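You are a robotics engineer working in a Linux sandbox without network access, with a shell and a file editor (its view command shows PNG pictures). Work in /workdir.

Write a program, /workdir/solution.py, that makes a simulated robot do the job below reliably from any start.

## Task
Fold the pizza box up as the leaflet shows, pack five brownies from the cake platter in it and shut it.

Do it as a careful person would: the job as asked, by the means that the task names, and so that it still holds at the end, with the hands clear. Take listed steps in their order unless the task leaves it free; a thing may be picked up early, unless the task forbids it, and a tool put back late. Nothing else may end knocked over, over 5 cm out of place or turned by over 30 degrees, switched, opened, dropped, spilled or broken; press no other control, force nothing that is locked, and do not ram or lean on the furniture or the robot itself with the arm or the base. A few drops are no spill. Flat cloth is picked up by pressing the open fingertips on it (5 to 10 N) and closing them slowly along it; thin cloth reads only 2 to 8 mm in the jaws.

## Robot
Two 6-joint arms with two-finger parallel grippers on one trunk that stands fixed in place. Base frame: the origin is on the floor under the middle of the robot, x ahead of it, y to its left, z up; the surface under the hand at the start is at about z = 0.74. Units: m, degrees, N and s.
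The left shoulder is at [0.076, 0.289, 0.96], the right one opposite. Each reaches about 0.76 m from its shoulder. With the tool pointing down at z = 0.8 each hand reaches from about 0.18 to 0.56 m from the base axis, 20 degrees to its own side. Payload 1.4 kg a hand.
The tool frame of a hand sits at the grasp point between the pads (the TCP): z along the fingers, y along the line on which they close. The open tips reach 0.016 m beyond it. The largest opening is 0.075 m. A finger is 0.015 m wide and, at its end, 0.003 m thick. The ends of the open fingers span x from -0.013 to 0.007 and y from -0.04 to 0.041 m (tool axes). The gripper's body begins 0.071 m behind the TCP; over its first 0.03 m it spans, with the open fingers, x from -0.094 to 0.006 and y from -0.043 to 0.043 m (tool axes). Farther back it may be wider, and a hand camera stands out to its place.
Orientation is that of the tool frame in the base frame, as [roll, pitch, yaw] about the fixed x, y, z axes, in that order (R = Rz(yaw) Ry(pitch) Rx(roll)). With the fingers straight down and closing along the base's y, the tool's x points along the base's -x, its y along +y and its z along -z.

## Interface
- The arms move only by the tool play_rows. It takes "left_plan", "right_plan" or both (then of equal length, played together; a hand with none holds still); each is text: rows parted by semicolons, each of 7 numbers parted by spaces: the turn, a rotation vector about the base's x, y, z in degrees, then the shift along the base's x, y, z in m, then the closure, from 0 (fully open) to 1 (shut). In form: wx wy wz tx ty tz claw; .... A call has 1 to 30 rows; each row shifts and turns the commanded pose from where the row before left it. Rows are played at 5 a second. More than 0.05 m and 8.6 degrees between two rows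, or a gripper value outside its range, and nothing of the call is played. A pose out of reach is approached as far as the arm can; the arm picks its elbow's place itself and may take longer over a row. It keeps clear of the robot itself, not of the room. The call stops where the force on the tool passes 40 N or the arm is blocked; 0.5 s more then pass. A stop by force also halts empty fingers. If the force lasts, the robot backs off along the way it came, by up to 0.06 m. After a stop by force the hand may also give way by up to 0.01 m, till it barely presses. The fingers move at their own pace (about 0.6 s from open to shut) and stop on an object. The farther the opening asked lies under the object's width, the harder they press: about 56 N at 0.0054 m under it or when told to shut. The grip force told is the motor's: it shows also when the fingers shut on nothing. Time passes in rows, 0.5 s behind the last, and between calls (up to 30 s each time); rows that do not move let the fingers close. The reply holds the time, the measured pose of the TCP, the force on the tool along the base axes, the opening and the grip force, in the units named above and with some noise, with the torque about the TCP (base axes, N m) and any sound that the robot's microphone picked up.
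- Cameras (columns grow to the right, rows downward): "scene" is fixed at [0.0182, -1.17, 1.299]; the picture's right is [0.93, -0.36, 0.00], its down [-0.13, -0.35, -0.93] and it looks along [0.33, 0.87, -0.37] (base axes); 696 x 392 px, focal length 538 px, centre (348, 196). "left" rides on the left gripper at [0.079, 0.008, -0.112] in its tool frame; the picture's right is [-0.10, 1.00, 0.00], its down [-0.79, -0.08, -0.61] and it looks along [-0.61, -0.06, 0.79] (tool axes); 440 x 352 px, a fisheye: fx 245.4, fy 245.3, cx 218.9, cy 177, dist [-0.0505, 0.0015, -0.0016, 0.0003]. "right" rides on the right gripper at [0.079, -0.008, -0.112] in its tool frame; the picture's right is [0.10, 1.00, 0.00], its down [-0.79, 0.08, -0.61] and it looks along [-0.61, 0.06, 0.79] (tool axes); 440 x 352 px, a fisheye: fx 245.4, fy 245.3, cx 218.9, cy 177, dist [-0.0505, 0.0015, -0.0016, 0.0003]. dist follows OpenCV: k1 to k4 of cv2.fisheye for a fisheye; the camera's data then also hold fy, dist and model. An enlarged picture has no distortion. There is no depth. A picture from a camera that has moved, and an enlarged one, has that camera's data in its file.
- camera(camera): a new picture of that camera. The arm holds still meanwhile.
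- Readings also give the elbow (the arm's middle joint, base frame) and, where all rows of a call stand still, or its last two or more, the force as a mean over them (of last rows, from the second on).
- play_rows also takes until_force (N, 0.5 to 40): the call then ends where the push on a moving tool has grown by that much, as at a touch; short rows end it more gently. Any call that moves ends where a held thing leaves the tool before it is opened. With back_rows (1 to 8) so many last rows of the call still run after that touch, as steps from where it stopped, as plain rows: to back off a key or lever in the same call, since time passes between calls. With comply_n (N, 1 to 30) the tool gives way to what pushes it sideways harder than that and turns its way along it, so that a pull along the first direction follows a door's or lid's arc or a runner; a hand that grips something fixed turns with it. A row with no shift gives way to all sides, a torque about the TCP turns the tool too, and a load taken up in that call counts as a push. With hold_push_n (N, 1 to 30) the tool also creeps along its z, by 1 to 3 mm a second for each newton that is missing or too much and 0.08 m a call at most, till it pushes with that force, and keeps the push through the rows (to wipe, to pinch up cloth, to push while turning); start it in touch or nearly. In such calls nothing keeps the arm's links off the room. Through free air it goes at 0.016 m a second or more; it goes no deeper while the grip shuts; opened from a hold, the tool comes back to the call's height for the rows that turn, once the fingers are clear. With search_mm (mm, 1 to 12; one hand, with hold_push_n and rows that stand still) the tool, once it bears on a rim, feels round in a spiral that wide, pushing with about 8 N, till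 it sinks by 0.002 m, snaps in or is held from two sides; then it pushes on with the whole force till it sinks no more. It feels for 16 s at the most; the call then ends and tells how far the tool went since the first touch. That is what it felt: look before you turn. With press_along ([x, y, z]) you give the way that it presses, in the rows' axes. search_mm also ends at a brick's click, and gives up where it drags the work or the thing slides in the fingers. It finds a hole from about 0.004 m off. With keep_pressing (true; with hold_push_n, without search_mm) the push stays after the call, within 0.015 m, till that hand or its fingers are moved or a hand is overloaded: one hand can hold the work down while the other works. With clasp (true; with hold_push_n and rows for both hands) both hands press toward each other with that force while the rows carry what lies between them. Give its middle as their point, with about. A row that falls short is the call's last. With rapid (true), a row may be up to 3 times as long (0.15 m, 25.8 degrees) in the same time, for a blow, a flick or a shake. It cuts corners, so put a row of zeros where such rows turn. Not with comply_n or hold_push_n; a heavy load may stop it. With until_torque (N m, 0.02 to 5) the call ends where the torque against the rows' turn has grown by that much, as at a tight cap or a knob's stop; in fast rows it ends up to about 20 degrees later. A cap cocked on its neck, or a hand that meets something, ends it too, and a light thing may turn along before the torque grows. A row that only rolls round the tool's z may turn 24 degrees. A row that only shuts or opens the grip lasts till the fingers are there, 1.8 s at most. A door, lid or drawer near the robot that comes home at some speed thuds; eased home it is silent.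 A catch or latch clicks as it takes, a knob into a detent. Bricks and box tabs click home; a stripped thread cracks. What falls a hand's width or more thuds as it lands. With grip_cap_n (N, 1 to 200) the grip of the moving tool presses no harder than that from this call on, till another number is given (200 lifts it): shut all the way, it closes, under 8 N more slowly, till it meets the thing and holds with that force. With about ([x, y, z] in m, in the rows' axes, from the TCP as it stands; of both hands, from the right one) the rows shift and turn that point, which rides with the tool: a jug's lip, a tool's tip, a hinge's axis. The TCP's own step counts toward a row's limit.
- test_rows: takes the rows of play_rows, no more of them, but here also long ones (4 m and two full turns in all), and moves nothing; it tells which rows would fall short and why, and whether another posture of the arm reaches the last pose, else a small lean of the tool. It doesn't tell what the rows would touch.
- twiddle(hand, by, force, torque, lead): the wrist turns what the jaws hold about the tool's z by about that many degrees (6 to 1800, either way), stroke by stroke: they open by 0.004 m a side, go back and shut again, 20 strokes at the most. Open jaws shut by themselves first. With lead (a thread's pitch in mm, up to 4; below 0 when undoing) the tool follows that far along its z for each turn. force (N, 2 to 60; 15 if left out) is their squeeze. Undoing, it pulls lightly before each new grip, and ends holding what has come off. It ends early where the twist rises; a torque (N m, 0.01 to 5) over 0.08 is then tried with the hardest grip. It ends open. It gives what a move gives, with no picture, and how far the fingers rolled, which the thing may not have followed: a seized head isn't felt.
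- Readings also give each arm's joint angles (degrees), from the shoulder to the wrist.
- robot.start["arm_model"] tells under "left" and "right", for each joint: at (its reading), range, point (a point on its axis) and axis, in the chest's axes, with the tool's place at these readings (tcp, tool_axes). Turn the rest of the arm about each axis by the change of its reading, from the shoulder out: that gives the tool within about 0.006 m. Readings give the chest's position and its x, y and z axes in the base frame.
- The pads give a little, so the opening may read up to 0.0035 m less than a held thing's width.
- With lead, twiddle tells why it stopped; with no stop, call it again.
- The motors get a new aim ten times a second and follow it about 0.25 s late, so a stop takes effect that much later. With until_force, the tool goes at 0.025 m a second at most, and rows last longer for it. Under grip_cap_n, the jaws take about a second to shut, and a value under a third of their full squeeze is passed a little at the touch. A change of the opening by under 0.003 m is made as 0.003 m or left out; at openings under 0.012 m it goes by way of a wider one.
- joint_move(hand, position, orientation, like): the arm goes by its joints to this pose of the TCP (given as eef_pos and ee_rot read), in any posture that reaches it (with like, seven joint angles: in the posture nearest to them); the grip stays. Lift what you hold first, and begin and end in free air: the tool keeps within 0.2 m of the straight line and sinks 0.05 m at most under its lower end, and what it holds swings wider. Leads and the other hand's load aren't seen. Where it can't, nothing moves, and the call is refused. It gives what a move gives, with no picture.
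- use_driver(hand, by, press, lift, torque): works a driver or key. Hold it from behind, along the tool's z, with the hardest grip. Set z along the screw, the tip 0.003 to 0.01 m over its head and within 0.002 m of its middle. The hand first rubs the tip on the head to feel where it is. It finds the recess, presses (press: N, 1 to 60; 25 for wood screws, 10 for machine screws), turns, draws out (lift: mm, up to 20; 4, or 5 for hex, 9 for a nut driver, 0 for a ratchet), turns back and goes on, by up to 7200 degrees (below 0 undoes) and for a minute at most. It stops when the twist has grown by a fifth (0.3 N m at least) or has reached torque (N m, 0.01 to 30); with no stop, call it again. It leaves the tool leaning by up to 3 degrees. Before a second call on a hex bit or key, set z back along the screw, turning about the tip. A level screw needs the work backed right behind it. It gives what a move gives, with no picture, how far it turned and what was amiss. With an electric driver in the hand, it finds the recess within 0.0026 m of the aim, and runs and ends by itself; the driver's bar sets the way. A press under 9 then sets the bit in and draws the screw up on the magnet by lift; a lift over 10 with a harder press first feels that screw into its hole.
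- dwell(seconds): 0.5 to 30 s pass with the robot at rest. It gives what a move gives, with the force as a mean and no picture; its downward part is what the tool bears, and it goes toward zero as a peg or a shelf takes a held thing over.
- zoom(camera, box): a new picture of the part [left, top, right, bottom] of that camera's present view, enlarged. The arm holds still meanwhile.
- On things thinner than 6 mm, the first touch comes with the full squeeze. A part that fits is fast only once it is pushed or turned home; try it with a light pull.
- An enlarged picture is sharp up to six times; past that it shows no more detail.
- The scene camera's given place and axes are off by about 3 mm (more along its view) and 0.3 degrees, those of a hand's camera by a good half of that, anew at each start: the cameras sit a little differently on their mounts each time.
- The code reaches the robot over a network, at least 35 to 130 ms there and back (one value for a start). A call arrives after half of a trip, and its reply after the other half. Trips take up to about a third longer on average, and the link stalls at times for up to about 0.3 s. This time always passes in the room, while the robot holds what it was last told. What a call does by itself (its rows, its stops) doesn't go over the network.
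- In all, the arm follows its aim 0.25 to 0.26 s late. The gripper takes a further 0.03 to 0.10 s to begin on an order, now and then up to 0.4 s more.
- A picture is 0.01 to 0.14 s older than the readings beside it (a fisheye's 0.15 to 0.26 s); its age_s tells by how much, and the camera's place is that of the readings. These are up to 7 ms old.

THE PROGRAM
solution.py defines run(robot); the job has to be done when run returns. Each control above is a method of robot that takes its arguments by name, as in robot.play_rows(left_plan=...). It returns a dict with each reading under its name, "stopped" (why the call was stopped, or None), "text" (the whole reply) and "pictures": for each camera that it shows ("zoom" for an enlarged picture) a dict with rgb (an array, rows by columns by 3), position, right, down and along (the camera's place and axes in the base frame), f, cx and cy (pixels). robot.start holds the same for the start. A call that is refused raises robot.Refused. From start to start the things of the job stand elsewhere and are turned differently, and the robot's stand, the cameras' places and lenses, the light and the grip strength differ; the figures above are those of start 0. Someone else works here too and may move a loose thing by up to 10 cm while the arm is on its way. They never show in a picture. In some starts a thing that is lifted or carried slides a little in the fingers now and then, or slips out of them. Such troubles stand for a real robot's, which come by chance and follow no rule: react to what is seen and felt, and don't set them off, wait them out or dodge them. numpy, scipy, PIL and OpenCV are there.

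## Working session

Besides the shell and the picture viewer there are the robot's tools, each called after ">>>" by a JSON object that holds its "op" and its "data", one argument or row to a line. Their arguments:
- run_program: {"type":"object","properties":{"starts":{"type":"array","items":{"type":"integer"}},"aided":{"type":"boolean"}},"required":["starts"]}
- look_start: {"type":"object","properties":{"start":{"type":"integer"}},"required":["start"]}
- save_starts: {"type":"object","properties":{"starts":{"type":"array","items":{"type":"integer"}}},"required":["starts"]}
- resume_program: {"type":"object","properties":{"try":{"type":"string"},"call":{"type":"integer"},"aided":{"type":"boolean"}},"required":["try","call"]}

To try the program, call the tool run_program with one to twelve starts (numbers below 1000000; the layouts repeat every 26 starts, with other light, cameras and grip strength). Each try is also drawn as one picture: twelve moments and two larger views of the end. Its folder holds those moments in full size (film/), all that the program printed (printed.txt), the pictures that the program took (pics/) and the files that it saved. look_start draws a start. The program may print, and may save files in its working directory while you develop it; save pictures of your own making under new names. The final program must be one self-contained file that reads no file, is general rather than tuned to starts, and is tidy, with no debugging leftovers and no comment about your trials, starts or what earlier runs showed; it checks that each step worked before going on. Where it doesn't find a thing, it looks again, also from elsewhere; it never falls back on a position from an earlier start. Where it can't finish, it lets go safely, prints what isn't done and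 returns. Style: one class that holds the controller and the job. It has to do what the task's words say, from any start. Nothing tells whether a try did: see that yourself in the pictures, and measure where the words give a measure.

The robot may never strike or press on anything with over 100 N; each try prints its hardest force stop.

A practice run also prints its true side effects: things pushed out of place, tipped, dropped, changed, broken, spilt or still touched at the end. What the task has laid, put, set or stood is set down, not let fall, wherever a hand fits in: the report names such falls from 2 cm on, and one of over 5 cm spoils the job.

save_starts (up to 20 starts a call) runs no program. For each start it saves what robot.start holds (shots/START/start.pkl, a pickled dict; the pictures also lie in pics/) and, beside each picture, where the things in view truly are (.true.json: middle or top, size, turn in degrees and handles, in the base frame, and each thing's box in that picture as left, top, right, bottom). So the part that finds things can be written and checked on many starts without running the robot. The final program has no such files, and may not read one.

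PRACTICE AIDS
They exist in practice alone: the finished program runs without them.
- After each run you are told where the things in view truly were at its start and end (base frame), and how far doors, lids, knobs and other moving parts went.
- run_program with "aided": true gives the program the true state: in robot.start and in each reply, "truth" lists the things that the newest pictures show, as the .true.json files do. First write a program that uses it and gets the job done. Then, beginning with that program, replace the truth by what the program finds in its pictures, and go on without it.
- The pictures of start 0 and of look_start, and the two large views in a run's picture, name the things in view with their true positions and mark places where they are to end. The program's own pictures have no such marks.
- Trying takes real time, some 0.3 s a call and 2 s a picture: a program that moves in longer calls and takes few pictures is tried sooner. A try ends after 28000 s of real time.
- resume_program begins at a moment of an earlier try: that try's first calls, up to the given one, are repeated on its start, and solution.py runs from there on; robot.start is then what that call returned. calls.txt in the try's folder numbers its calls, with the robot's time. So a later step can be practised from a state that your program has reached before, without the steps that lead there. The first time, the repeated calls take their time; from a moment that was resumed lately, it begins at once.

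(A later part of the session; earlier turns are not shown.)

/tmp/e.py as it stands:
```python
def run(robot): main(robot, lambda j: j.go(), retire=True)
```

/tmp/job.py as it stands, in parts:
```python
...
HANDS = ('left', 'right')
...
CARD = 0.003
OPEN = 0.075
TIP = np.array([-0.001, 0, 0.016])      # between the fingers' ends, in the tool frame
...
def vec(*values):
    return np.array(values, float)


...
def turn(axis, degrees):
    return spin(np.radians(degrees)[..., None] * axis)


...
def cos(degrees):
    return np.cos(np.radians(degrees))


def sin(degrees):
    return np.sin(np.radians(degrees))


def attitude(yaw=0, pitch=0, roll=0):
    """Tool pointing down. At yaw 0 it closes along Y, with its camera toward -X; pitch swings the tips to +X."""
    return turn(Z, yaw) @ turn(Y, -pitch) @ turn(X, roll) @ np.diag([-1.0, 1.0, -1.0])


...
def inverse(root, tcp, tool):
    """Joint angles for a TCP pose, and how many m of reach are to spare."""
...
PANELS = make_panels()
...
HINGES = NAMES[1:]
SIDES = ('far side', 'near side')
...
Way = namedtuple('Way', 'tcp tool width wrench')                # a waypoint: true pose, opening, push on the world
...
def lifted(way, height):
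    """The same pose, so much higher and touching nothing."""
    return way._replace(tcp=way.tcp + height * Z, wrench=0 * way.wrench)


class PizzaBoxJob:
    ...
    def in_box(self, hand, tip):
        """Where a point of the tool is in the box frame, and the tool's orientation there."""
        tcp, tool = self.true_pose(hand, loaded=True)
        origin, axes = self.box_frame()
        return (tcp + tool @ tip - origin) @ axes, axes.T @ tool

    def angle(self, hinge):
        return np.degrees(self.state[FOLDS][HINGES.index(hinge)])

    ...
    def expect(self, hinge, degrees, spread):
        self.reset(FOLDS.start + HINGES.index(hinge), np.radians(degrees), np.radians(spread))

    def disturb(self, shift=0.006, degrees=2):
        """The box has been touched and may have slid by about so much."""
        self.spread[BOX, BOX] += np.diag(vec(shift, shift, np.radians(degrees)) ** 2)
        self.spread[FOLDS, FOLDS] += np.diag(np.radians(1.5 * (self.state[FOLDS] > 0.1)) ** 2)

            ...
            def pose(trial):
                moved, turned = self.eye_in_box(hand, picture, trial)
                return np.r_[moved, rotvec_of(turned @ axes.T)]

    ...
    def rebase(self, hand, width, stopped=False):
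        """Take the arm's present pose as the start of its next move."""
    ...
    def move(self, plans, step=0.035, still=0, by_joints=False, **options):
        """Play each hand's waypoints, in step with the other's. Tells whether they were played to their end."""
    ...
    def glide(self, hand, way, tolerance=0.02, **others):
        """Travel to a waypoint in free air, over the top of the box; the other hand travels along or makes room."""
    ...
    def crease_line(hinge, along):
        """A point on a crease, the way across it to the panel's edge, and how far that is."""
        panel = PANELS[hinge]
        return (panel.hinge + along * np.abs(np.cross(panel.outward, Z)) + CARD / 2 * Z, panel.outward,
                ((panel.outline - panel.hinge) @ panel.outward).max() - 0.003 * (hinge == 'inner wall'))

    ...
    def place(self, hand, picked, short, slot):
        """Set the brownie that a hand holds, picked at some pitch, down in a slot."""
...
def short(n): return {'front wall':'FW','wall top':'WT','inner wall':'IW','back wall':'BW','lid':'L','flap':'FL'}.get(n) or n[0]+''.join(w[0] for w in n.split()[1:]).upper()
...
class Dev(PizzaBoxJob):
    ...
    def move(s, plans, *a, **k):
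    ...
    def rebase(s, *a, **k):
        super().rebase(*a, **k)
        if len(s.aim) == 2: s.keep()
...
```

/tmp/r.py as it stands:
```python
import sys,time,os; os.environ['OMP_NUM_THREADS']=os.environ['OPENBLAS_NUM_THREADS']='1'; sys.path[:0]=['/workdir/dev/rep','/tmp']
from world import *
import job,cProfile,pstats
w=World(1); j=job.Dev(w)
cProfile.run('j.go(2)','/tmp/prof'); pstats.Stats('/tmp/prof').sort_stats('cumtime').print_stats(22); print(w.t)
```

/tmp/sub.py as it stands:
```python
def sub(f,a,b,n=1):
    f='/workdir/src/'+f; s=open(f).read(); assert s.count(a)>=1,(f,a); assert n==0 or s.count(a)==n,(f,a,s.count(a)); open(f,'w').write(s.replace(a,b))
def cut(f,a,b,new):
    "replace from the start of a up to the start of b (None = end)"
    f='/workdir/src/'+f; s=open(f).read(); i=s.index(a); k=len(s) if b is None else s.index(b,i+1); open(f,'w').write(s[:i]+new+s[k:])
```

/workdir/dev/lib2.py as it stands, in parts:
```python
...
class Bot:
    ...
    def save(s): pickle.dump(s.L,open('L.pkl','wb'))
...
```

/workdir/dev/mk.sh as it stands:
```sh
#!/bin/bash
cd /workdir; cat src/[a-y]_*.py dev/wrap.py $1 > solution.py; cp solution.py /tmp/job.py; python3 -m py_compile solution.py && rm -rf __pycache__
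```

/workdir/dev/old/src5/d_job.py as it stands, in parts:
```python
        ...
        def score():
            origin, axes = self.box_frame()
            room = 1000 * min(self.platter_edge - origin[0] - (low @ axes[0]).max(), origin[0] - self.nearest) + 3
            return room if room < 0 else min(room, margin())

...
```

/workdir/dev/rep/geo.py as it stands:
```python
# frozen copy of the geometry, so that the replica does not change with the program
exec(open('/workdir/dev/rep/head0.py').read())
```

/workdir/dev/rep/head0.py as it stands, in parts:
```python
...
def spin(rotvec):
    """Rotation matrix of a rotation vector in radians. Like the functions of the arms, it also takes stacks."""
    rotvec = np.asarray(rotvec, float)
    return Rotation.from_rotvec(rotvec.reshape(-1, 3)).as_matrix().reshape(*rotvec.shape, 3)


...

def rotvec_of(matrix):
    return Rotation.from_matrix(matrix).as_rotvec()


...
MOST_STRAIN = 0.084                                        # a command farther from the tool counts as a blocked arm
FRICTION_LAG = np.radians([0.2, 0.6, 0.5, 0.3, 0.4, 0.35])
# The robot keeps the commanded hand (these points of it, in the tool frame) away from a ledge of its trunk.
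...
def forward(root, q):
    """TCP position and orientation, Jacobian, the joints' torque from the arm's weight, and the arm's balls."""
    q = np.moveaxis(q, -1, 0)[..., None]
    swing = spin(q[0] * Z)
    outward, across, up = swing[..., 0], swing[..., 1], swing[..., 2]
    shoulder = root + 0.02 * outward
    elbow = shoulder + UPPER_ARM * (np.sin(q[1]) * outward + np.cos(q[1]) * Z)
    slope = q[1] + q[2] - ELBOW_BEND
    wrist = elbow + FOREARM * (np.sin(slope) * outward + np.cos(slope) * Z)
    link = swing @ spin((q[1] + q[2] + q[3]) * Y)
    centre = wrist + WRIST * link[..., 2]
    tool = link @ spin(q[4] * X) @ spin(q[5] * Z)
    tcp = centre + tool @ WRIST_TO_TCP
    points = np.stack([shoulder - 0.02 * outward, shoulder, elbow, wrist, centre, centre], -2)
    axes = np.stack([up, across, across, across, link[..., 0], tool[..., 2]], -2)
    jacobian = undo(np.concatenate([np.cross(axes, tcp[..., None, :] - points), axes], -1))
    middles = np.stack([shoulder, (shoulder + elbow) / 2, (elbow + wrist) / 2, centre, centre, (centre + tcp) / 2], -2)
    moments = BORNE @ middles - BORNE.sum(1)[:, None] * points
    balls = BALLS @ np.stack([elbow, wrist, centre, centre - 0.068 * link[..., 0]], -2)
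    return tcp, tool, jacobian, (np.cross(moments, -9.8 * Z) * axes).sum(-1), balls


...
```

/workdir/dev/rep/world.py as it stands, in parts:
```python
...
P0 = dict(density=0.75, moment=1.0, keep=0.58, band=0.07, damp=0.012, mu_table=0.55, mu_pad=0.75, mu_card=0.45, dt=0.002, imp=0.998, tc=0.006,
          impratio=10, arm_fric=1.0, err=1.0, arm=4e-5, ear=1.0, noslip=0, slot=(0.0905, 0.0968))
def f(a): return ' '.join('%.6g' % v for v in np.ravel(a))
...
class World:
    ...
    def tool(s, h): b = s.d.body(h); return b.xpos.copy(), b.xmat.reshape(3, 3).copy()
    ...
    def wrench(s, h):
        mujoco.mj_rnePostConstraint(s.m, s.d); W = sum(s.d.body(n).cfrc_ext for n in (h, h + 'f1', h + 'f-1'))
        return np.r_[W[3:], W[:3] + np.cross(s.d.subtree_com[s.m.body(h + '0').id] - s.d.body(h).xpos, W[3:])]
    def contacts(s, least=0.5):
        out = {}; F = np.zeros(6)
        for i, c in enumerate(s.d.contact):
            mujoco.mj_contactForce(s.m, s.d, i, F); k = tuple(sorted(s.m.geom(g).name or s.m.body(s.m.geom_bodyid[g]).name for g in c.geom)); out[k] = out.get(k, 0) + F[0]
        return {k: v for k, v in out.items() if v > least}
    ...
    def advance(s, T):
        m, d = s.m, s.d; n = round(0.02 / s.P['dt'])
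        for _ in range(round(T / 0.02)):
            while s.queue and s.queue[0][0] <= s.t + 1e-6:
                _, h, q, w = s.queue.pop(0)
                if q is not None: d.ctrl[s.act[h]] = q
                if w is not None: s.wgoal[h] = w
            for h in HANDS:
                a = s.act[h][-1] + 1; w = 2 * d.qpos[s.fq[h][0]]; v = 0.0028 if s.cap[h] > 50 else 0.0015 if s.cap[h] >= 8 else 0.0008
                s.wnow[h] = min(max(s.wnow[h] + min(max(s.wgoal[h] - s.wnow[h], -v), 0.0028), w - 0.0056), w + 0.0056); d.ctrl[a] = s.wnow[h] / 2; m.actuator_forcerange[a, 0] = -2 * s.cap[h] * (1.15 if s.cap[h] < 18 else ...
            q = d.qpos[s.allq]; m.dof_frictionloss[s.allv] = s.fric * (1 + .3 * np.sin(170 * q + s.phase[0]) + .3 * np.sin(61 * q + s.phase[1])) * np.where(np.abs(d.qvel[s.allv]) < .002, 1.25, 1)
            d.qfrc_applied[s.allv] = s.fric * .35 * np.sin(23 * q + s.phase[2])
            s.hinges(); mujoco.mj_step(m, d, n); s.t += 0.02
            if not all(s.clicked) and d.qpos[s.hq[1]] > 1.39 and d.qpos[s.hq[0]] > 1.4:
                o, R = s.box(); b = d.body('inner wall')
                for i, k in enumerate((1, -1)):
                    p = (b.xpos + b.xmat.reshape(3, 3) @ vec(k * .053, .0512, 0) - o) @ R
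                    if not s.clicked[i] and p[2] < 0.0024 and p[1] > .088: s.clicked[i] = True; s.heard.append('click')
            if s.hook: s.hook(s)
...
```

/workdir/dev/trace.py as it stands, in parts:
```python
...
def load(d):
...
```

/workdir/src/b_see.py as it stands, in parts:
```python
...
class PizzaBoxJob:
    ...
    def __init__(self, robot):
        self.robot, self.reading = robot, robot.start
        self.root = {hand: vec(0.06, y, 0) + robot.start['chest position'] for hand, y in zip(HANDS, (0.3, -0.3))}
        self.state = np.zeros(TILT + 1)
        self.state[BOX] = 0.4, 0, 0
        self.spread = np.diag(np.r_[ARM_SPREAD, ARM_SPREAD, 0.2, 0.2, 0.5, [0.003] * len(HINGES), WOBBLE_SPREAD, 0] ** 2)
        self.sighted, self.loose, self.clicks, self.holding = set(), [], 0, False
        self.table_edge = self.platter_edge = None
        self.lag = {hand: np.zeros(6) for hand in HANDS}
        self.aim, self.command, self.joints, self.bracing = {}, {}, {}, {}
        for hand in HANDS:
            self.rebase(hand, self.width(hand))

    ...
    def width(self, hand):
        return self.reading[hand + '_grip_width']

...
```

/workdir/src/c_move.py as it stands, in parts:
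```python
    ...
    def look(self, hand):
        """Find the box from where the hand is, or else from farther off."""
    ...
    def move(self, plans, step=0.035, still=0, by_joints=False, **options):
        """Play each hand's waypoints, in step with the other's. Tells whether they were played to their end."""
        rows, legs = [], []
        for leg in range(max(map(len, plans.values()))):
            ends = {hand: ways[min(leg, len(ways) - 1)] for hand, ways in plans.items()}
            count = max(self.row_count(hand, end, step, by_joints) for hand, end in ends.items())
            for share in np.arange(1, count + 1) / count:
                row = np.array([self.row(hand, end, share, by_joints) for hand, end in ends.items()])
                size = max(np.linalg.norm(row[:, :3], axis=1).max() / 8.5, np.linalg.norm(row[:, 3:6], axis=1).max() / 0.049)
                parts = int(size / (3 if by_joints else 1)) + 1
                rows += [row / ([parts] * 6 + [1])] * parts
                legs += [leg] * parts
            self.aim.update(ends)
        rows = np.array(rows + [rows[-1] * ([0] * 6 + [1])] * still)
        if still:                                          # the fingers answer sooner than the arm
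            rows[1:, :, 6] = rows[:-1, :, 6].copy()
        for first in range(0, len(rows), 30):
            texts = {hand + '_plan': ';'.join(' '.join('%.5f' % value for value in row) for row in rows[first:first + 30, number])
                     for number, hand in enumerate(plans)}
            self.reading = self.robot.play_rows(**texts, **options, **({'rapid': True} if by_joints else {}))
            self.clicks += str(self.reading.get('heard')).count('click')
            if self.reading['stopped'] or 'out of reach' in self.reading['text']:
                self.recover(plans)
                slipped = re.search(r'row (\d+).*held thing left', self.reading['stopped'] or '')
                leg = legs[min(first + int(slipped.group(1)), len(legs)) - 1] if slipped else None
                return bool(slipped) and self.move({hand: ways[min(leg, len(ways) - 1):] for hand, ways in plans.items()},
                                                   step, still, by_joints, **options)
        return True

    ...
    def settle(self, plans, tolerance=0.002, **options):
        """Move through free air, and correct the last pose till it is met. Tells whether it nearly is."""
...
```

```bash
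cd /workdir; python3 - <<'E'
exec(open('/tmp/sub.py').read())
sub('b_see.py','self.rebase(hand, self.width(hand))','self.rebase(hand, self.width(hand), stopped=True)')
sub('a_head.py','np.radians([0.2, 0.6, 0.5, 0.3, 0.4, 0.35])','np.radians([0.23, 0.6, 0.36, 0.28, 0.35, 0.28])')
sub('a_head.py','''    return Rotation.from_rotvec(rotvec.reshape(-1, 3)).as_matrix().reshape(*rotvec.shape, 3)
''','''    return np.reshape([cv2.Rodrigues(row)[0] for row in rotvec.reshape(-1, 3)], (*rotvec.shape, 3))
''')
sub('a_head.py','''def rotvec_of(matrix):''','''def cross(a, b):
    a, b = np.asarray(a), np.asarray(b)
    return a[..., [1, 2, 0]] * b[..., [2, 0, 1]] - a[..., [2, 0, 1]] * b[..., [1, 2, 0]]


def rotvec_of(matrix):''')
import glob
for f in glob.glob('src/*.py'):
    s=open(f).read(); open(f,'w').write(s.replace('np.cross(','cross('))
E
sed -n '1,/^class GiveUp/p' src/a_head.py | sed '$d' | grep -c . ; cp src/a_head.py dev/rep/head0.py; dev/mk.sh /tmp/e.py; python3 /tmp/r.py
```

```text
274
[5.2 2.1 1.4 1.3] [8.3 3.6 3.  2.2] [10.4  5.8  5.6  3.7] 5.893632173538208
```

```bash
cd /workdir; cat > /tmp/r.py <<'E'
exec(open('/workdir/dev/rep/lab.py').read())
np.set_printoptions(precision=2)
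for run,n in (('055_start1',1),('055_start13',13)):
    T=pickle.load(open('/workdir/runs/%s/trace.pkl'%run,'rb')); w=world.World(n,blind=True); w.d.qpos[0]=3
    root=w.root; pose=lambda r,h:(np.array(r[h+'_eef_pos']),Rotation.from_euler('xyz',r[h+'_ee_rot'],degrees=True).as_matrix())
    E=[];L=[];Q=[]
    for _,name,k,r in T[1:]:
        s=getattr(w,name)(**k)
        for h in HANDS:
            qs,qr=(inverse(root[h],*pose(x,h))[0] for x in (s,r)); L.append(np.degrees([w.qc[h]-qs,w.qc[h]-qr])); Q.append([qs,qr]); E.append([np.linalg.norm(w.cmd[h][0]-pose(x,h)[0])*1e3 for x in (s,r)])
    L=np.array(L); print('rms lag sim',L[:,0].std(0),'real',L[:,1].std(0),'corr',vec(*[np.corrcoef(L[:,0,k],L[:,1,k])[0,1] for k in range(6)]),'mm',np.mean(E,0),w.t,r['time_s'])
E
python3 /tmp/r.py
```

```text
rms lag sim [0.2  0.52 0.33 0.3  0.35 0.28] real [0.25 0.61 0.44 0.36 0.31 0.31] corr [0.41 0.81 0.7  0.6  0.87 0.83] mm [4.06 5.  ] 83.96000000000043 83.3
rms lag sim [0.23 0.51 0.38 0.26 0.37 0.31] real [0.23 0.59 0.41 0.4  0.36 0.34] corr [0.58 0.9  0.67 0.67 0.91 0.84] mm [4.26 4.61] 82.16000000000079 82.2
```

```bash
cd /workdir; sed -i 's/arm_fric=1.0/arm_fric=1.15/' dev/rep/world.py; cat > /tmp/r.py <<'E'
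exec(open('/workdir/dev/rep/lab.py').read())
np.set_printoptions(precision=2)
def t(seed,step,still):
    j=setup(seed); r=j.rng; out=[]
    for k in range(6):
        way=Way(vec(r.uniform(.28,.5),r.uniform(0,.2),.83),attitude(r.uniform(-90,0),r.uniform(0,20)),OPEN,np.zeros(6))
        j.glide('left',lifted(way,.05)); q0=j.joints['left']
        j.move({'left':[way]},still=still,step=step); q=j.joints['left']; j.rebase('left',OPEN)
        out.append(np.r_[1e3*np.linalg.norm(j.aim['left'].tcp-way.tcp),np.degrees((q-j.joints['left'])*np.sign(q-q0))])
    return out
for step,still in ((.035,1),(.035,3),(.015,1),(.008,1)):
    R=np.concatenate(pmap(t,[(s,step,still) for s in range(8)])); print(step,still,R.mean(0),R.std(0))
E
python3 /tmp/r.py
```

```text
0.035 1 [ 4.54 -0.   -0.39 -0.21  0.05  0.05 -0.01] [2.44 0.13 0.28 0.19 0.16 0.13 0.09]
0.035 3 [ 4.51  0.   -0.39 -0.22  0.03  0.04 -0.01] [2.43 0.13 0.27 0.19 0.16 0.13 0.09]
0.015 1 [ 2.62  0.01 -0.09 -0.08  0.04  0.07  0.01] [1.58 0.12 0.27 0.19 0.15 0.13 0.08]
0.008 1 [ 2.37  0.02  0.01 -0.02  0.04  0.07  0.02] [1.33 0.12 0.27 0.18 0.15 0.13 0.09]
```

```bash
cd /workdir; python3 - <<'E'
exec(open('/tmp/sub.py').read())
sub('c_move.py','''        for leg in range(max(map(len, plans.values()))):
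''','''        last = max(map(len, plans.values())) - 1
        for leg in range(last + 1):
''')
sub('c_move.py','''            for share in np.arange(1, count + 1) / count:
                row =''','''            easing = [count - 0.25] * bool(still and leg == last)
            for share in np.r_[1:count, easing, count] / count:
                row =''')
E
dev/mk.sh /tmp/e.py; cat > /tmp/s1.py <<'E'
exec(open('/workdir/dev/rep/lab.py').read())
D=dict(inset=.016,L=40,P=18,sq=.004,cap=200,inward=.15,free=52,top=150,shared=.3,tilt=-2.3,step=.05,n=8,s_add=0.0,P2=14,Lend=34)
def stroke(j,hinge,along,tool,rest,**k):
    p=type('P',(),{**D,**k}); origin,out,radius=j.crease_line(hinge,along); outer=np.sign(tool[:,1]@out); d=p.inset
    def at(lean,width,press=0,shared=0,up=0.0,squeeze=0,inward=0):
        it,ot=(vec(-.001,side*(width/2+.001),TIP[2]) for side in (-outer,outer))
        return j.way(origin-d*out+(CARD/2+up)*Z,turn(cross(out,Z),lean)@tool,width-squeeze,it,-press*(Z+inward*out),it+shared*(ot-it))
    s=radius*sin(rest)+p.s_add; path=[]
    for th in np.arange(rest,p.top+.1,1.):
        x,z=d+radius*cos(th),radius*sin(th); need=np.degrees(np.arctan2(z,x)-np.arcsin(min(s/np.hypot(x,z),1)))
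        if path and (path[-1][0]-path[-1][1]>=p.free): need=path[-1][1]+np.clip(p.Lend-path[-1][1],-.3,.6)
        if need>p.L and th-p.L<p.free-3: break
        L=min(max(need,0),p.L); path.append((th,L,(d*cos(L)+radius*cos(th-L)) if th-L<90 else d*sin(th)/sin(th-L)))
    path=np.array(path); w0=path[0,2]+.001; n=max(p.n,int((path[-1,0]-rest)/8)); idx=np.linspace(0,len(path)-1,n+1).round().astype(int)[1:]
    th,L,w=path[-1]; j.pred=th
    return [[at(0,OPEN,up=.06),at(p.tilt,OPEN,up=.012)],
            [at(p.tilt,OPEN,up=u) for u in (.008,.004,0)]+[at(p.tilt,OPEN,f*p.P,p.shared*(rest<5)) for f in (.2,.45,.7,1)],
            [at(p.tilt,w0,p.P,p.shared*(rest<5),squeeze=p.sq*.6)]*2,
            [at(L,w+.001,p.P+(p.P2-p.P)*L/40,squeeze=min(p.sq*(.6+.4*i/n),w),inward=p.inward) for i,(th,L,w) in enumerate(path[idx])],
            [at(L,min(w+.03,OPEN),7),at(L,OPEN,3),at(L,OPEN,up=.006),at(L/2,OPEN,up=.04),at(0,OPEN,up=.06)]]
def do(j,hand,ph,name,cap=200):
    above,down,grip,lean,away=ph; j.settle({hand:above[1:]},.0025); j.move({hand:down}); j.shot('down'); j.move({hand:grip},grip_cap_n=cap); j.shot('grip')
    if j.views: 
        for w in lean: j.move({hand:[w]},step=.05,grip_cap_n=cap); j.shot('g%.0f'%j.reading[hand+'_gripper_force'])
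    else: j.move({hand:lean},step=.05,grip_cap_n=cap,still=1)
    j.settle({hand:away},.03,grip_cap_n=200); return j.peak(name),j.A(name)
def trial(seed,k={},side='far side',n=5,film=False,rest=0):
    r=np.random.default_rng(seed); name=short(side); j=setup(seed,(r.uniform(.35,.4),r.uniform(0,.1),r.uniform(-10,10)),{name:rest},edge=.63); j.w.m.geom('table').pos[0]-=.1; j.w.m.bvh_aabb[0,3]+=.1
    hand='left'; tool=attitude(-90); out=[]; p0=j.w.place()
    if film: j.film(0,[dict(az=90,el=8,at=(.1*np.sign(PANELS[side].hinge[0]),0,.04),half=.09,size=(170,220))],[name])
    for i in range(n):
        ph=stroke(j,side,.02,tool,max(j.angle(side),0),**k)
        if i==0: j.jump(hand,ph[0][0])
        out.append((j.pred,*do(j,hand,ph,name,k.get('cap',200)))); j.disturb(); j.expect(side,0,9); j.look(hand)
        if out[-1][2]>70: break
    if film: return j
    return ' '.join('%.0f:%.0f>%.0f'%o for o in out)+' | mv %s %s'%(((j.w.place()-p0)*[1e3,1e3,1]).round(),[e[2][:12] for e in j.w.events][:3])
E
cat > /tmp/r.py <<'E'
exec(open('/tmp/s1.py').read())
for side in SIDES:
    for r in pmap(trial,[(s,{},side) for s in range(6)]): print(r)
E
time python3 /tmp/r.py
```

```text
51:0>0 51:0>0 51:1>0 51:1>0 51:0>0 | mv [ 3. -3. -0.] ['too far', 'too far', 'stop 40']
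51:0>0 51:0>0 51:0>0 51:0>0 51:0>0 | mv [ 1. -0. -0.] []
51:0>0 51:0>0 51:0>0 51:0>0 51:0>0 | mv [ 4.  1. -0.] []
51:0>0 51:0>0 51:0>0 51:0>0 51:0>0 | mv [ 5.  1. -1.] []
51:14>0 51:4>0 51:34>10 66:45>17 69:49>19 | mv [-7. -5.  0.] ['too far', 'too far', 'too far']
51:0>0 51:0>0 51:0>0 51:0>0 51:0>0 | mv [ 2.  0. -0.] []
51:0>-0 51:0>-0 51:0>-0 51:0>-0 51:0>-0 | mv [-4.  0.  1.] []
51:0>-0 51:0>-0 51:1>-0 51:1>-0 51:0>-0 | mv [-9.  3.  1.] ['it would mee', 'it would mee', 'it would mee']
51:0>-0 51:-0>-0 51:-0>-0 51:-0>-0 51:-0>-0 | mv [0. 0. 0.] ['it would mee', 'it would mee', 'it would mee']
51:0>-0 51:-0>-0 51:-0>-0 51:-0>-0 51:-0>-0 | mv [-2.  1.  0.] ['it would mee', 'it would mee', 'it would mee']
51:0>-0 51:0>-0 51:0>-0 51:0>-0 51:0>-0 | mv [-4. -1.  0.] []
51:8>-0 51:0>-0 51:0>-0 51:0>-0 51:0>-0 | mv [-3. -0.  0.] []
real	0m34.567s
user	1m5.737s
sys	0m0.212s
```

```bash
cd /workdir; cat > /tmp/r.py <<'E'
exec(open('/tmp/s1.py').read())
j=trial(1,n=1,film=True); j.save(5)
E
time python3 /tmp/r.py
```

```text
Traceback (most recent call last):
  File "/tmp/r.py", line 2, in <module>
    j=trial(1,n=1,film=True); j.save(5)
  File "<string>", line 34, in trial
  File "<string>", line 22, in do
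  File "<string>", line 25, in shot
  File "<string>", line 25, in <genexpr>
KeyError: 'fS'

real	0m1.203s
user	0m1.054s
sys	0m0.117s
```

View /tmp/a.png

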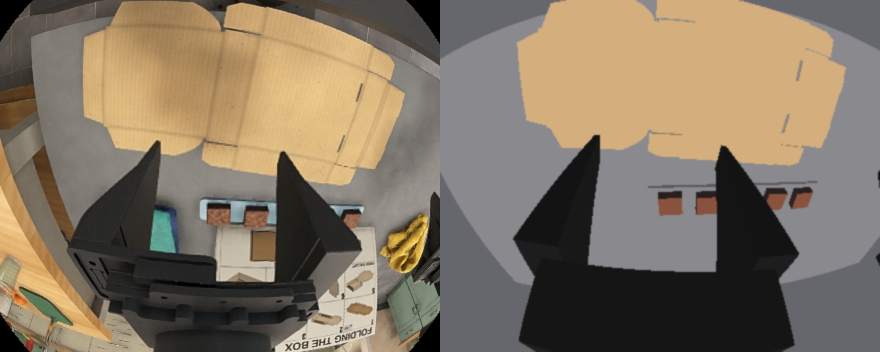

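```bash
cd /workdir; sed -i "s/'%s%.0f'%(short(n),a\[n\]) for n in s.show/'%s%.0f'%(n,s.A(n)) for n in s.show/" dev/rep/lab.py; python3 /tmp/r.py
```

```text
(no output)
```

View /tmp/a.png

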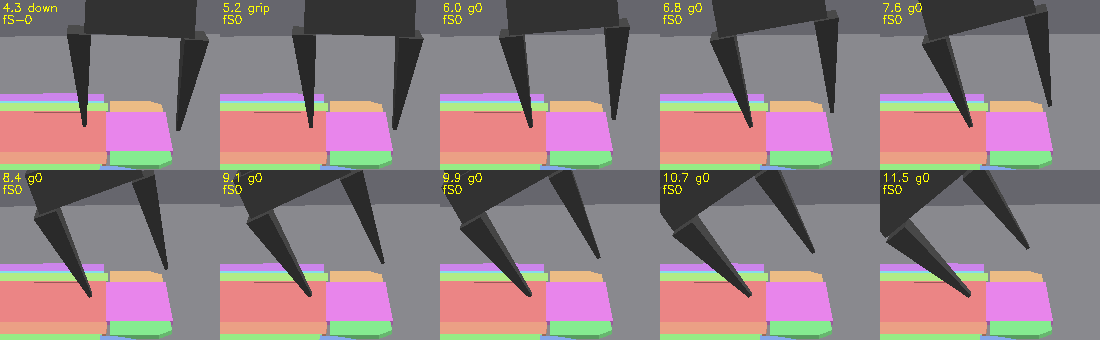

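```bash
cd /workdir; cat >> dev/rep/lab.py <<'E'
def tips(j,h):
    p,R=j.w.tool(h); o,B=j.w.box(); w=j.w.d.qpos[j.w.fq[h]]
    return [((p+R@vec(-.001,k*(w[i]+.001),.016)-o)@B*1e3) for i,k in enumerate((1,-1))]
def con(j,least=.5,skip=('table',)):
    nm=lambda n:short(n) if n in HINGES else n.replace('left','L').replace('right','R')
    return ' '.join('%s/%s:%.0f'%(nm(a),nm(b),v) for (a,b),v in j.w.contacts(least).items() if not(('table' in (a,b) or 'platter' in (a,b)) and not(a[:4] in('left','righ') or b[:4] in('left','righ'))))
E
cat > /tmp/r.py <<'E'
exec(open('/tmp/s1.py').read())
Lab.shot=lambda j,t='':print(t,*tips(j,'left'),j.w.wrench('left')[:3]@j.w.box()[1],con(j),j.A('fS').round())
j=trial(1,n=1,film=True)
E
time python3 /tmp/r.py
```

```text
down [155.6  21.8   0.1] [79.  21.2  3.9] [-4.4 -0.9 19.6] Lf1/table:20 -0.0
grip [152.6  21.7   0.8] [84.5 21.1  3. ] [ 1.3 -0.1 18. ] floor/Lf-1:18 0.0
g0 [152.   21.2   9.1] [84.3 21.1  3.2] [ 3.   0.4 16.3] floor/Lf-1:16 0.0
g0 [150.6  21.2  15.4] [84.2 21.1  3.3] [ 2.8 -0.4 16.8] floor/Lf-1:17 0.0
g0 [148.7  21.2  20.7] [84.1 21.1  3.5] [ 3.1  0.2 14.9] floor/Lf-1:15 0.0
g0 [145.9  21.3  26.4] [84.  21.1  3.7] [ 2.5  0.1 15.1] floor/Lf-1:15 0.0
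g0 [143.   21.4  31.2] [83.9 21.1  3.8] [ 2.8 -0.1 11.8] floor/Lf-1:12 0.0
g0 [139.6  21.3  35.6] [83.7 21.1  4. ] [ 2.1 -0.7 12.4] floor/Lf-1:12 0.0
g0 [135.3  20.9  39.9] [83.5 21.   4.1] [ 0.8 -0.2 13.2] floor/Lf-1:13 0.0
g0 [130.7  21.   43.6] [83.2 21.   4.3] [ 2.  -0.5 11.1] floor/Lf-1:11 0.0
real	0m2.574s
user	0m2.455s
sys	0m0.116s
```

```bash
cd /workdir; cat > /tmp/s1.py <<'E'
exec(open('/workdir/dev/rep/lab.py').read())
D=dict(gap=.0054,L=40,P=20,sq0=.0055,sq1=.006,inward=.15,tilt0=0,tilt=-2.5,gain=1.1,step=.05,n=6,P2=13,sq0b=.004,sq1b=.003,fb=1,hold=0)
def stroke(j,hand,hinge,along,tool,rest,name,**k):
    p=type('P',(),{**D,**k}); origin,out,radius=j.crease_line(hinge,along); outer=np.sign(tool[:,1]@out); flat=rest<7
    d=OPEN-p.gap-radius*cos(rest); sq0,sq1=(p.sq0,p.sq1) if flat else (p.sq0b,p.sq1b)
    def at(lean,width,press=0,up=0.0,slip=0,inward=0):
        return j.way(origin-(d-slip)*out+(CARD/2+up)*Z,turn(cross(out,Z),lean)@tool,width,vec(-.001,-outer*(width/2+.001),TIP[2]),-press*(Z+inward*out))
    def w(L,slip): 
        e=d-slip; return e*cos(L)+np.sqrt(radius**2-min(radius*sin(rest)+e*sin(L),.8*radius)**2)
    t=p.tilt0
    j.settle({hand:[at(t,OPEN,up=.012)]},.0025); j.move({hand:[at(t,OPEN,up=u) for u in (.008,.004,0)]+[at(t,OPEN,f*p.P) for f in (.2,.45,.7,1)]},still=1); j.shot('down')
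    for _ in range(p.fb*flat):
        R=j.in_box(hand,TIP)[1]; now=np.degrees(np.arcsin(outer*R[2,1])); t+=p.gain*(p.tilt-now)
        j.move({hand:[at(t,OPEN,p.P)]},still=1); j.shot('tilt %.1f'%now)
    j.move({hand:[at(t,w(0,sq0),p.P,slip=sq0/2)]},still=1); g=j.reading[hand+'_gripper_force']; j.shot('grip %.0f'%g); j.note=(tips(j,hand)[int(outer<0)][2],g)
    lean=[at(s*p.L,w(s*p.L,sq0+s*sq1),p.P+s*(p.P2-p.P),slip=sq0+s*sq1,inward=p.inward) for s in np.arange(1,p.n+1)/p.n]
    if j.views:
        for x in lean: j.move({hand:[x]},step=p.step); j.shot('g%.0f'%j.reading[hand+'_gripper_force'])
    else: j.move({hand:lean},step=p.step,still=p.hold)
    L=p.L; s=sq0+sq1
    j.settle({hand:[at(L,min(lean[-1].width+.012,OPEN),7,slip=s),at(L,OPEN,3,slip=s),at(L,OPEN,up=.006,slip=s),at(L/2,OPEN,up=.03),at(0,OPEN,up=.05)]},.03)
    return j.peak(name),j.A(name),*j.note
def trial(seed,k={},side=None,n=2,film=False,rest=0,**P):
    side=side or SIDES[seed%2]; r=np.random.default_rng(seed); name=short(side); j=setup(seed,(r.uniform(.33,.4)+.04*(side=='near side'),r.uniform(0,.1),r.uniform(-10,10)),{name:rest},edge=.63,**P); j.w.m.geom('table').pos[0]-=.1; j.w.m.bvh_aabb[0,3]+=.1
    hand='left'; tool=attitude(-90); out=[]; p0=j.w.place()
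    if film: j.film(0,[dict(az=90,el=8,at=(.1*np.sign(PANELS[side].hinge[0]),0,.04),half=.09,size=(170,220))],[name])
    j.jump(hand,j.way(PANELS[side].hinge*1.2+vec(0,.02,.06),tool,OPEN))
    for i in range(n):
        out.append(stroke(j,hand,side,.02,tool,max(j.angle(side),0),name,**k)); j.disturb(); j.expect(side,0,9); j.look(hand)
    if film: return j
    return out,((j.w.place()-p0)*[1e3,1e3,1]).round(),[e[2][:12] for e in j.w.events][:3]
def show(R):
    for o,mv,ev in R: print(' '.join('%.0f>%.0f(z%.1f g%.0f)'%x for x in o),mv,*ev)
E
cat > /tmp/r.py <<'E'
exec(open('/tmp/s1.py').read())
show(pmap(trial,[(s,{}) for s in range(16)]))
E
time python3 /tmp/r.py
```

```text
0>0(z2.3 g0) 1>0(z2.1 g0) [ 2. -0. -0.] too far too far too far
0>-0(z0.5 g0) 16>0(z0.7 g0) [-3. -0.  1.] stop 44
9>0(z0.6 g3) 11>0(z0.8 g0) [-3. -1.  0.]
1>-0(z0.1 g11) 14>-0(z0.5 g0) [ 2. -1. -0.]
9>0(z1.4 g0) 9>0(z0.9 g3) [-6. -1.  0.]
1>0(z-0.0 g10) 15>0(z-0.2 g0) [ 2. -1.  0.] joint 4 at i joint 4 at i
10>0(z0.6 g5) 12>0(z0.7 g3) [-6. -2.  0.]
0>-0(z0.3 g0) 0>-0(z0.2 g0) [-2. -0.  0.]
0>0(z0.5 g0) 0>-0(z0.6 g0) [ 4. -0. -0.]
0>0(z0.2 g0) 1>0(z-0.3 g0) [-2. -0.  0.] joint 4 at i joint 4 at i
9>0(z1.7 g5) 9>0(z1.4 g5) [-4. -1.  0.]
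0>-0(z0.3 g0) 2>-0(z0.4 g0) [-2. -0.  0.]
12>0(z0.6 g7) 11>0(z0.7 g5) [-1. -1. -0.]
14>0(z0.6 g1) 1>0(z0.8 g0) [-1. -1.  0.]
11>0(z1.2 g0) 14>-0(z0.6 g0) [-4. -0. -0.] too far too far too far
15>0(z-0.2 g0) 15>0(z-0.3 g0) [ 1. -2.  0.]
real	0m21.077s
user	0m39.886s
sys	0m0.286s
```

```bash
cd /workdir; cat > /tmp/r.py <<'E'
exec(open('/tmp/s1.py').read())
def sh(j,t=''):
    a,b=tips(j,'left'); print('%.1f'%j.w.t,t,a[::2],b[::2],j.w.wrench('left')[:3]@j.w.box()[1],con(j),j.A('fS').round())
Lab.shot=sh
for s in (8,6): j=trial(s,n=1,film=True)
E
time python3 /tmp/r.py
```

```text
4.7 down [158.5   3.2] [81.5  3. ] [ 0.4  0.8 21.2] floor/Lf-1:21 0.0
5.8 tilt -0.0 [158.4   0.1] [81.6  3. ] [-3.9  0.5 20. ] Lf1/table:14 floor/Lf-1:6 0.0
7.0 grip 0 [150.9   0.5] [84.8  3. ] [ 0.4  0.1 21.3] floor/Lf-1:21 0.0
7.8 g0 [149.   10.4] [84.7  3.2] [ 2.8 -0.9 19.4] floor/Lf-1:19 0.0
8.6 g0 [146.5  17.2] [84.5  3.4] [ 2.4 -0.1 17.8] floor/Lf-1:18 0.0
9.4 g0 [143.   24.2] [84.4  3.6] [ 2.   0.1 15.2] floor/Lf-1:15 0.0
10.1 g0 [139.   30.1] [84.3  3.8] [ 1.2  0.4 14.6] floor/Lf-1:15 0.0
10.9 g0 [134.2  35.6] [84.  4.] [ 0.   0.4 15.1] floor/Lf-1:15 0.0
11.7 g0 [129.   40.5] [83.8  4.3] [-1.2  0.5 14.8] floor/Lf-1:15 0.0
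4.7 down [154.7   3.2] [77.7  3. ] [ 0.2  0.1 20.9] floor/Lf-1:21 0.0
5.8 tilt 0.4 [154.6   0.2] [77.9  3.4] [-5.8  0.9 19.7] Lf1/table:20 0.0
7.0 grip 5 [149.1   0.6] [82.6  3. ] [ 0.6  0.4 20.5] floor/Lf-1:21 fS/Lf1:5 0.0
7.8 g0 [148.   10.4] [83.6  3.2] [ 2.6 -0.1 20. ] floor/Lf-1:20 1.0
8.6 g0 [145.4  17.4] [83.5  3.4] [ 2.3 -0.9 16.7] floor/Lf-1:17 0.0
9.4 g0 [142.   23.9] [83.3  3.6] [ 1.7  0.3 14.9] floor/Lf-1:15 0.0
10.1 g0 [137.8  30.2] [83.2  3.9] [ 0.9  0.8 15.9] floor/Lf-1:16 0.0
10.9 g0 [133.1  35.7] [82.9  4.1] [-0.1  0.6 14.8] floor/Lf-1:15 0.0
11.7 g0 [128.   40.6] [82.8  4.3] [-1.1  0.8 14.2] floor/Lf-1:14 0.0
real	0m3.279s
user	0m3.147s
sys	0m0.132s
```

```bash
cd /workdir; cat > /tmp/s1.py <<'E'
exec(open('/workdir/dev/rep/lab.py').read())
D=dict(gap=.0045,L=40,P=20,inward=.15,tilt0=0,tilt=-2.2,gain=1.0,step=.05,n=6,P2=13,fb=1,hold=0,cap=10,cap2=10,w0=.058,w1=.05,sq=.004,sq2=.004,ref=.004)
def stroke(j,hand,hinge,along,tool,rest,name,**k):
    p=type('P',(),{**D,**k}); origin,out,radius=j.crease_line(hinge,along); outer=np.sign(tool[:,1]@out); flat=rest<7
    d=OPEN-p.gap-radius*cos(rest)
    def at(lean,width,press=0,up=0.0,inward=0,cmd=None):
        return j.way(origin-d*out+(CARD/2+up)*Z,turn(cross(out,Z),lean)@tool,width if cmd is None else cmd,vec(-.001,-outer*(width/2+.001),TIP[2]),-press*(Z+inward*out))
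    def w(L,e=d): return e*cos(L)+np.sqrt(radius**2-min(radius*sin(rest)+e*sin(L),.8*radius)**2)
    t=p.tilt0
    j.settle({hand:[at(t,OPEN,up=.012)]},.0025); j.move({hand:[at(t,OPEN,up=u) for u in (.008,.004,0)]+[at(t,OPEN,f*p.P) for f in (.2,.45,.7,1)]},still=1); j.shot('down')
    for _ in range(p.fb*flat):
        R=j.in_box(hand,TIP)[1]; now=np.degrees(np.arcsin(outer*R[2,1])); t+=p.gain*(p.tilt-now)
        j.move({hand:[at(t,OPEN,p.P)]},still=1); j.shot('tilt %.1f'%now)
    j.move({hand:[at(t,OPEN-p.ref,p.P,cmd=p.w0)]},still=2,grip_cap_n=p.cap); g=j.reading[hand+'_gripper_force']; j.shot('grip %.0f'%g); j.note=(tips(j,hand)[int(outer<0)][2],j.width(hand)*1e3)
    e=j.width(hand)-radius*cos(rest)
    lean=[at(s*p.L,w(s*p.L,e),p.P+s*(p.P2-p.P),inward=p.inward,cmd=p.w0+min(1,2*s)*(p.w1-p.w0) if flat else w(s*p.L,e)-p.sq-s*p.sq2) for s in np.arange(1,p.n+1)/p.n]
    if j.views:
        for x in lean: j.move({hand:[x]},step=p.step,grip_cap_n=p.cap2); j.shot('g%.0f'%j.reading[hand+'_gripper_force'])
    else: j.move({hand:lean},step=p.step,still=p.hold,grip_cap_n=p.cap2)
    L=p.L; j.note+=(j.reading[hand+'_gripper_force'],j.width(hand)*1e3)
    j.settle({hand:[at(L,.07,7),at(L,OPEN,3),at(L,OPEN,up=.006),at(L/2,OPEN,up=.03),at(0,OPEN,up=.05)]},.03,grip_cap_n=200)
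    return j.peak(name),j.A(name),*j.note
def trial(seed,k={},rest=0,P={},side=None,n=1,film=False):
    side=side or SIDES[seed%2]; r=np.random.default_rng(seed); name=short(side); j=setup(seed,(r.uniform(.31,.37)+.07*(side=='near side'),r.uniform(0.03,.1),r.uniform(-10,10)),{name:rest},edge=.63,**P); j.w.m.geom('table').pos[0]-=.1; j.w.m.bvh_aabb[0,3]+=.1
    hand='left'; tool=attitude(-90); out=[]; p0=j.w.place()
    if film: j.film(0,[dict(az=90,el=8,at=(.1*np.sign(PANELS[side].hinge[0]),0,.04),half=.09,size=(170,220))],[name])
    j.jump(hand,j.way(PANELS[side].hinge*1.2+vec(0,.02,.04),tool,OPEN))
    for i in range(n):
        out.append(stroke(j,hand,side,.02,tool,max(j.angle(side),0),name,**k)); j.disturb(); j.expect(side,0,9); j.look(hand)
    if film: return j
    return out,((j.w.place()-p0)*[1e3,1e3,1]).round(),[e[2][:12] for e in j.w.events][:3]
def show(R):
    for o,mv,ev in R: print(' '.join('%.0f>%.0f(z%.1f w%.0f g%.0f w%.0f)'%x for x in o),mv,*ev)
def brief(k,rest=0,n=16,P={}):
    R=pmap(trial,[(s,k,rest,P) for s in range(n)]); print(k,rest,P,' '.join('%.0f'%r[0][0][0] for r in R),'| ev',sum(bool(r[2]) for r in R),flush=True)
E
cat > /tmp/r.py <<'E'
exec(open('/tmp/s1.py').read())
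show(pmap(trial,[(s,{}) for s in range(12)]))
for k in (dict(cap=13,cap2=13),dict(cap=7,cap2=7),dict(cap2=5),dict(inward=.3),dict(inward=0),dict(fb=0,tilt0=-1.6)): brief(k)
for k in ({},dict(sq2=0),dict(sq=.002,sq2=.002),dict(cap2=5),dict(inward=.35)): brief(k,15,12)
E
time python3 /tmp/r.py
```

```text
19>2(z0.4 w67 g0 w50) [-12.  -1.   1.]
21>3(z0.3 w65 g0 w50) [10. -5. -1.]
18>2(z0.5 w66 g0 w50) [-8. -3.  1.]
25>5(z-0.2 w73 g0 w50) [ 8. -1. -0.]
21>3(z0.5 w65 g0 w50) [-6. -2.  0.]
19>2(z-0.1 w71 g0 w50) [ 8. -2. -1.] joint 4 at i
18>2(z0.6 w67 g0 w50) [-13.  -2.   1.]
19>2(z0.3 w61 g0 w50) [ 5. -2. -0.]
19>2(z0.6 w64 g0 w50) [-10.  -2.   1.]
19>2(z0.4 w63 g0 w50) [ 9. -3. -1.] joint 4 at i
18>1(z0.5 w69 g0 w50) [-8. -2.  0.]
19>2(z-0.0 w66 g0 w50) [ 9. -2. -0.]
{'cap': 13, 'cap2': 13} 0 {} 12 14 22 17 13 14 12 10 13 11 9 15 12 13 27 11 | ev 3
{'cap': 7, 'cap2': 7} 0 {} 25 28 35 34 34 22 31 24 24 26 33 31 33 29 35 27 | ev 2
{'cap2': 5} 0 {} 18 33 44 45 45 22 38 34 27 25 49 41 42 30 40 28 | ev 2
{'inward': 0.3} 0 {} 11 21 20 27 15 20 15 19 13 20 15 20 15 22 13 25 | ev 4
{'inward': 0} 0 {} 11 20 13 23 15 17 20 15 24 19 11 17 17 20 21 17 | ev 3
{'fb': 0, 'tilt0': -1.6} 0 {} 14 24 19 22 21 17 17 18 19 18 18 19 20 19 19 21 | ev 2
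{} 15 {} 36 41 41 41 39 40 40 37 45 41 39 42 | ev 2
{'sq2': 0} 15 {} 39 40 39 45 40 41 38 38 49 39 39 41 | ev 2
{'sq': 0.002, 'sq2': 0.002} 15 {} 38 43 41 45 39 39 39 38 44 41 41 40 | ev 2
{'cap2': 5} 15 {} 50 46 56 57 58 50 59 48 51 48 53 49 | ev 2
{'inward': 0.35} 15 {} 34 41 50 43 38 38 36 43 44 39 36 41 | ev 2
real	1m50.721s
user	3m28.319s
sys	0m0.837s
```

```bash
cd /workdir; python3 - <<'E'
s=open('/workdir/dev/rep/world.py').read()
s=s.replace("if w is not None: s.wgoal[h] = w","if w is not None and abs(w - s.wgoal[h]) > .0015: s.wgoal[h] = w if abs(w - s.wgoal[h]) > .003 or w in (0, OPEN) else s.wgoal[h] + .003 * np.sign(w - s.wgoal[h])")
open('/workdir/dev/rep/world.py','w').write(s)
s=open('/tmp/s1.py').read()
s=s.replace("if flat else w(s*p.L,e)","if flat and p.cap2<50 else w(s*p.L,e)")
open('/tmp/s1.py','w').write(s)
E
cat > /tmp/r.py <<'E'
exec(open('/tmp/s1.py').read())
D.update(cap2=200,cap=8)
for k in (dict(sq=.001,sq2=.004),dict(sq=.001,sq2=.004,inward=.35),dict(sq=.002,sq2=.007,inward=.35),dict(sq=.001,sq2=0,inward=.35),dict(sq=.001,sq2=.004,inward=.5),dict(cap2=3),dict(cap2=5,inward=.35),dict(cap2=3,inward=.35)): brief(k,0,12); brief(k,15,8)
E
time python3 /tmp/r.py
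```

```text
{'sq': 0.001, 'sq2': 0.004} 0 {} 1 1 1 2 1 2 1 1 1 1 1 1 | ev 2
{'sq': 0.001, 'sq2': 0.004} 15 {} 16 17 17 15 16 17 16 15 | ev 1
{'sq': 0.001, 'sq2': 0.004, 'inward': 0.35} 0 {} 1 1 1 2 1 2 1 1 1 1 1 1 | ev 2
{'sq': 0.001, 'sq2': 0.004, 'inward': 0.35} 15 {} 28 28 27 15 16 17 19 24 | ev 1
{'sq': 0.002, 'sq2': 0.007, 'inward': 0.35} 0 {} 1 1 1 2 3 2 1 1 1 1 1 1 | ev 2
{'sq': 0.002, 'sq2': 0.007, 'inward': 0.35} 15 {} 25 27 32 15 23 23 21 28 | ev 1
{'sq': 0.001, 'sq2': 0, 'inward': 0.35} 0 {} 1 1 1 2 1 2 1 1 1 1 1 1 | ev 2
{'sq': 0.001, 'sq2': 0, 'inward': 0.35} 15 {} 21 17 20 15 16 17 16 15 | ev 1
{'sq': 0.001, 'sq2': 0.004, 'inward': 0.5} 0 {} 1 1 1 2 1 2 1 1 1 1 1 1 | ev 2
{'sq': 0.001, 'sq2': 0.004, 'inward': 0.5} 15 {} 27 24 26 15 25 31 24 24 | ev 1
{'cap2': 3} 0 {} 31 30 54 43 26 15 57 36 21 29 55 43 | ev 2
{'cap2': 3} 15 {} 72 57 70 72 68 55 76 56 | ev 1
{'cap2': 5, 'inward': 0.35} 0 {} 11 34 22 41 14 22 16 32 12 1 12 39 | ev 2
{'cap2': 5, 'inward': 0.35} 15 {} 41 48 59 59 48 48 46 50 | ev 1
{'cap2': 3, 'inward': 0.35} 0 {} 10 35 21 45 14 23 14 29 14 29 14 43 | ev 2
{'cap2': 3, 'inward': 0.35} 15 {} 60 53 69 72 65 51 66 58 | ev 1
real	1m59.325s
user	3m37.425s
sys	0m1.018s
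```

```bash
cd /workdir; cat >> dev/rep/lab.py <<'E'
def sweep(f,ranges,n,seed0=0,fmt='%5.2f',bins=4):
    """f(seed, params) -> score(s). Prints the mean score in each quarter of each parameter's range."""
    r=np.random.default_rng(seed0+5); K=[{k:(v[r.integers(len(v))] if isinstance(v,list) else r.uniform(*v)) for k,v in ranges.items()} for _ in range(n)]
    t=time.time(); R=pmap(f,[(seed0+i,k) for i,k in enumerate(K)]); ok=[i for i,x in enumerate(R) if not isinstance(x,str)]; S=np.array([R[i] for i in ok],float).reshape(len(ok),-1); K=[K[i] for i in ok]
    print('n',len(ok),'of',n,'mean',*[fmt%v for v in S.mean(0)],'%.0fs'%(time.time()-t)); pickle.dump((K,S,ok),open('/tmp/sweep.pkl','wb'))
    for k,v in ranges.items():
        b=np.array([v.index(x[k]) if isinstance(v,list) else int((x[k]-v[0])/(v[1]-v[0])*bins) for x in K]); m=len(v) if isinstance(v,list) else bins
        print('%-8s %-18s'%(k,str(v).replace(' ','')),' | '.join(' '.join(fmt%S[b==i,c].mean() for i in range(m) if (b==i).any()) for c in range(S.shape[1])),flush=True)
    return K,S
def vary(seed):
    r=np.random.default_rng(seed+999); return dict(imp=r.choice([.995,.998,.999]),impratio=r.choice([3,10,30]),density=r.uniform(.5,.85))
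E
cat > /tmp/r.py <<'E'
exec(open('/tmp/s1.py').read())
def f(seed,k):
    k=dict(k); k['n']=int(k['n']); side=k.pop('side'); k['P2']*=k['P']; o=trial(seed,k,0,vary(seed),side)[0][0]; return min(o[0],48),100*(o[0]>30)
sweep(f,dict(side=list(SIDES),cap=(5,11),cap2=(2,7),inward=(-.15,.3),P=(14,26),P2=(.6,1.1),L=(30,45),n=(5,10),w1=(.046,.056),tilt=(-3.4,-1.2),gap=(.003,.008),ref=(0,.01)),500,fmt='%3.0f')
E
time python3 /tmp/r.py
```

```text
n 500 of 500 mean  35  66 315s
side     ['farside','nearside']  35  34 |  66  66
cap      (5,11)              35  36  33  34 |  68  71  60  66
cap2     (2,7)               31  37  38  33 |  53  74  75  66
inward   (-0.15,0.3)         31  38  36  33 |  57  77  72  61
P        (14,26)             27  35  38  39 |  34  69  79  82
P2       (0.6,1.1)           33  33  36  37 |  61  60  71  75
L        (30,45)             34  36  35  34 |  66  72  65  62
n        (5,10)              33  33  36  36 |  61  62  69  74
w1       (0.046,0.056)       34  35  36  34 |  61  70  71  63
tilt     (-3.4,-1.2)         34  35  34  35 |  65  67  65  68
gap      (0.003,0.008)       33  36  34  34 |  62  69  67  67
ref      (0,0.01)            35  35  35  34 |  67  66  67  64
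real	5m16.228s
user	10m23.198s
sys	0m0.865s
```

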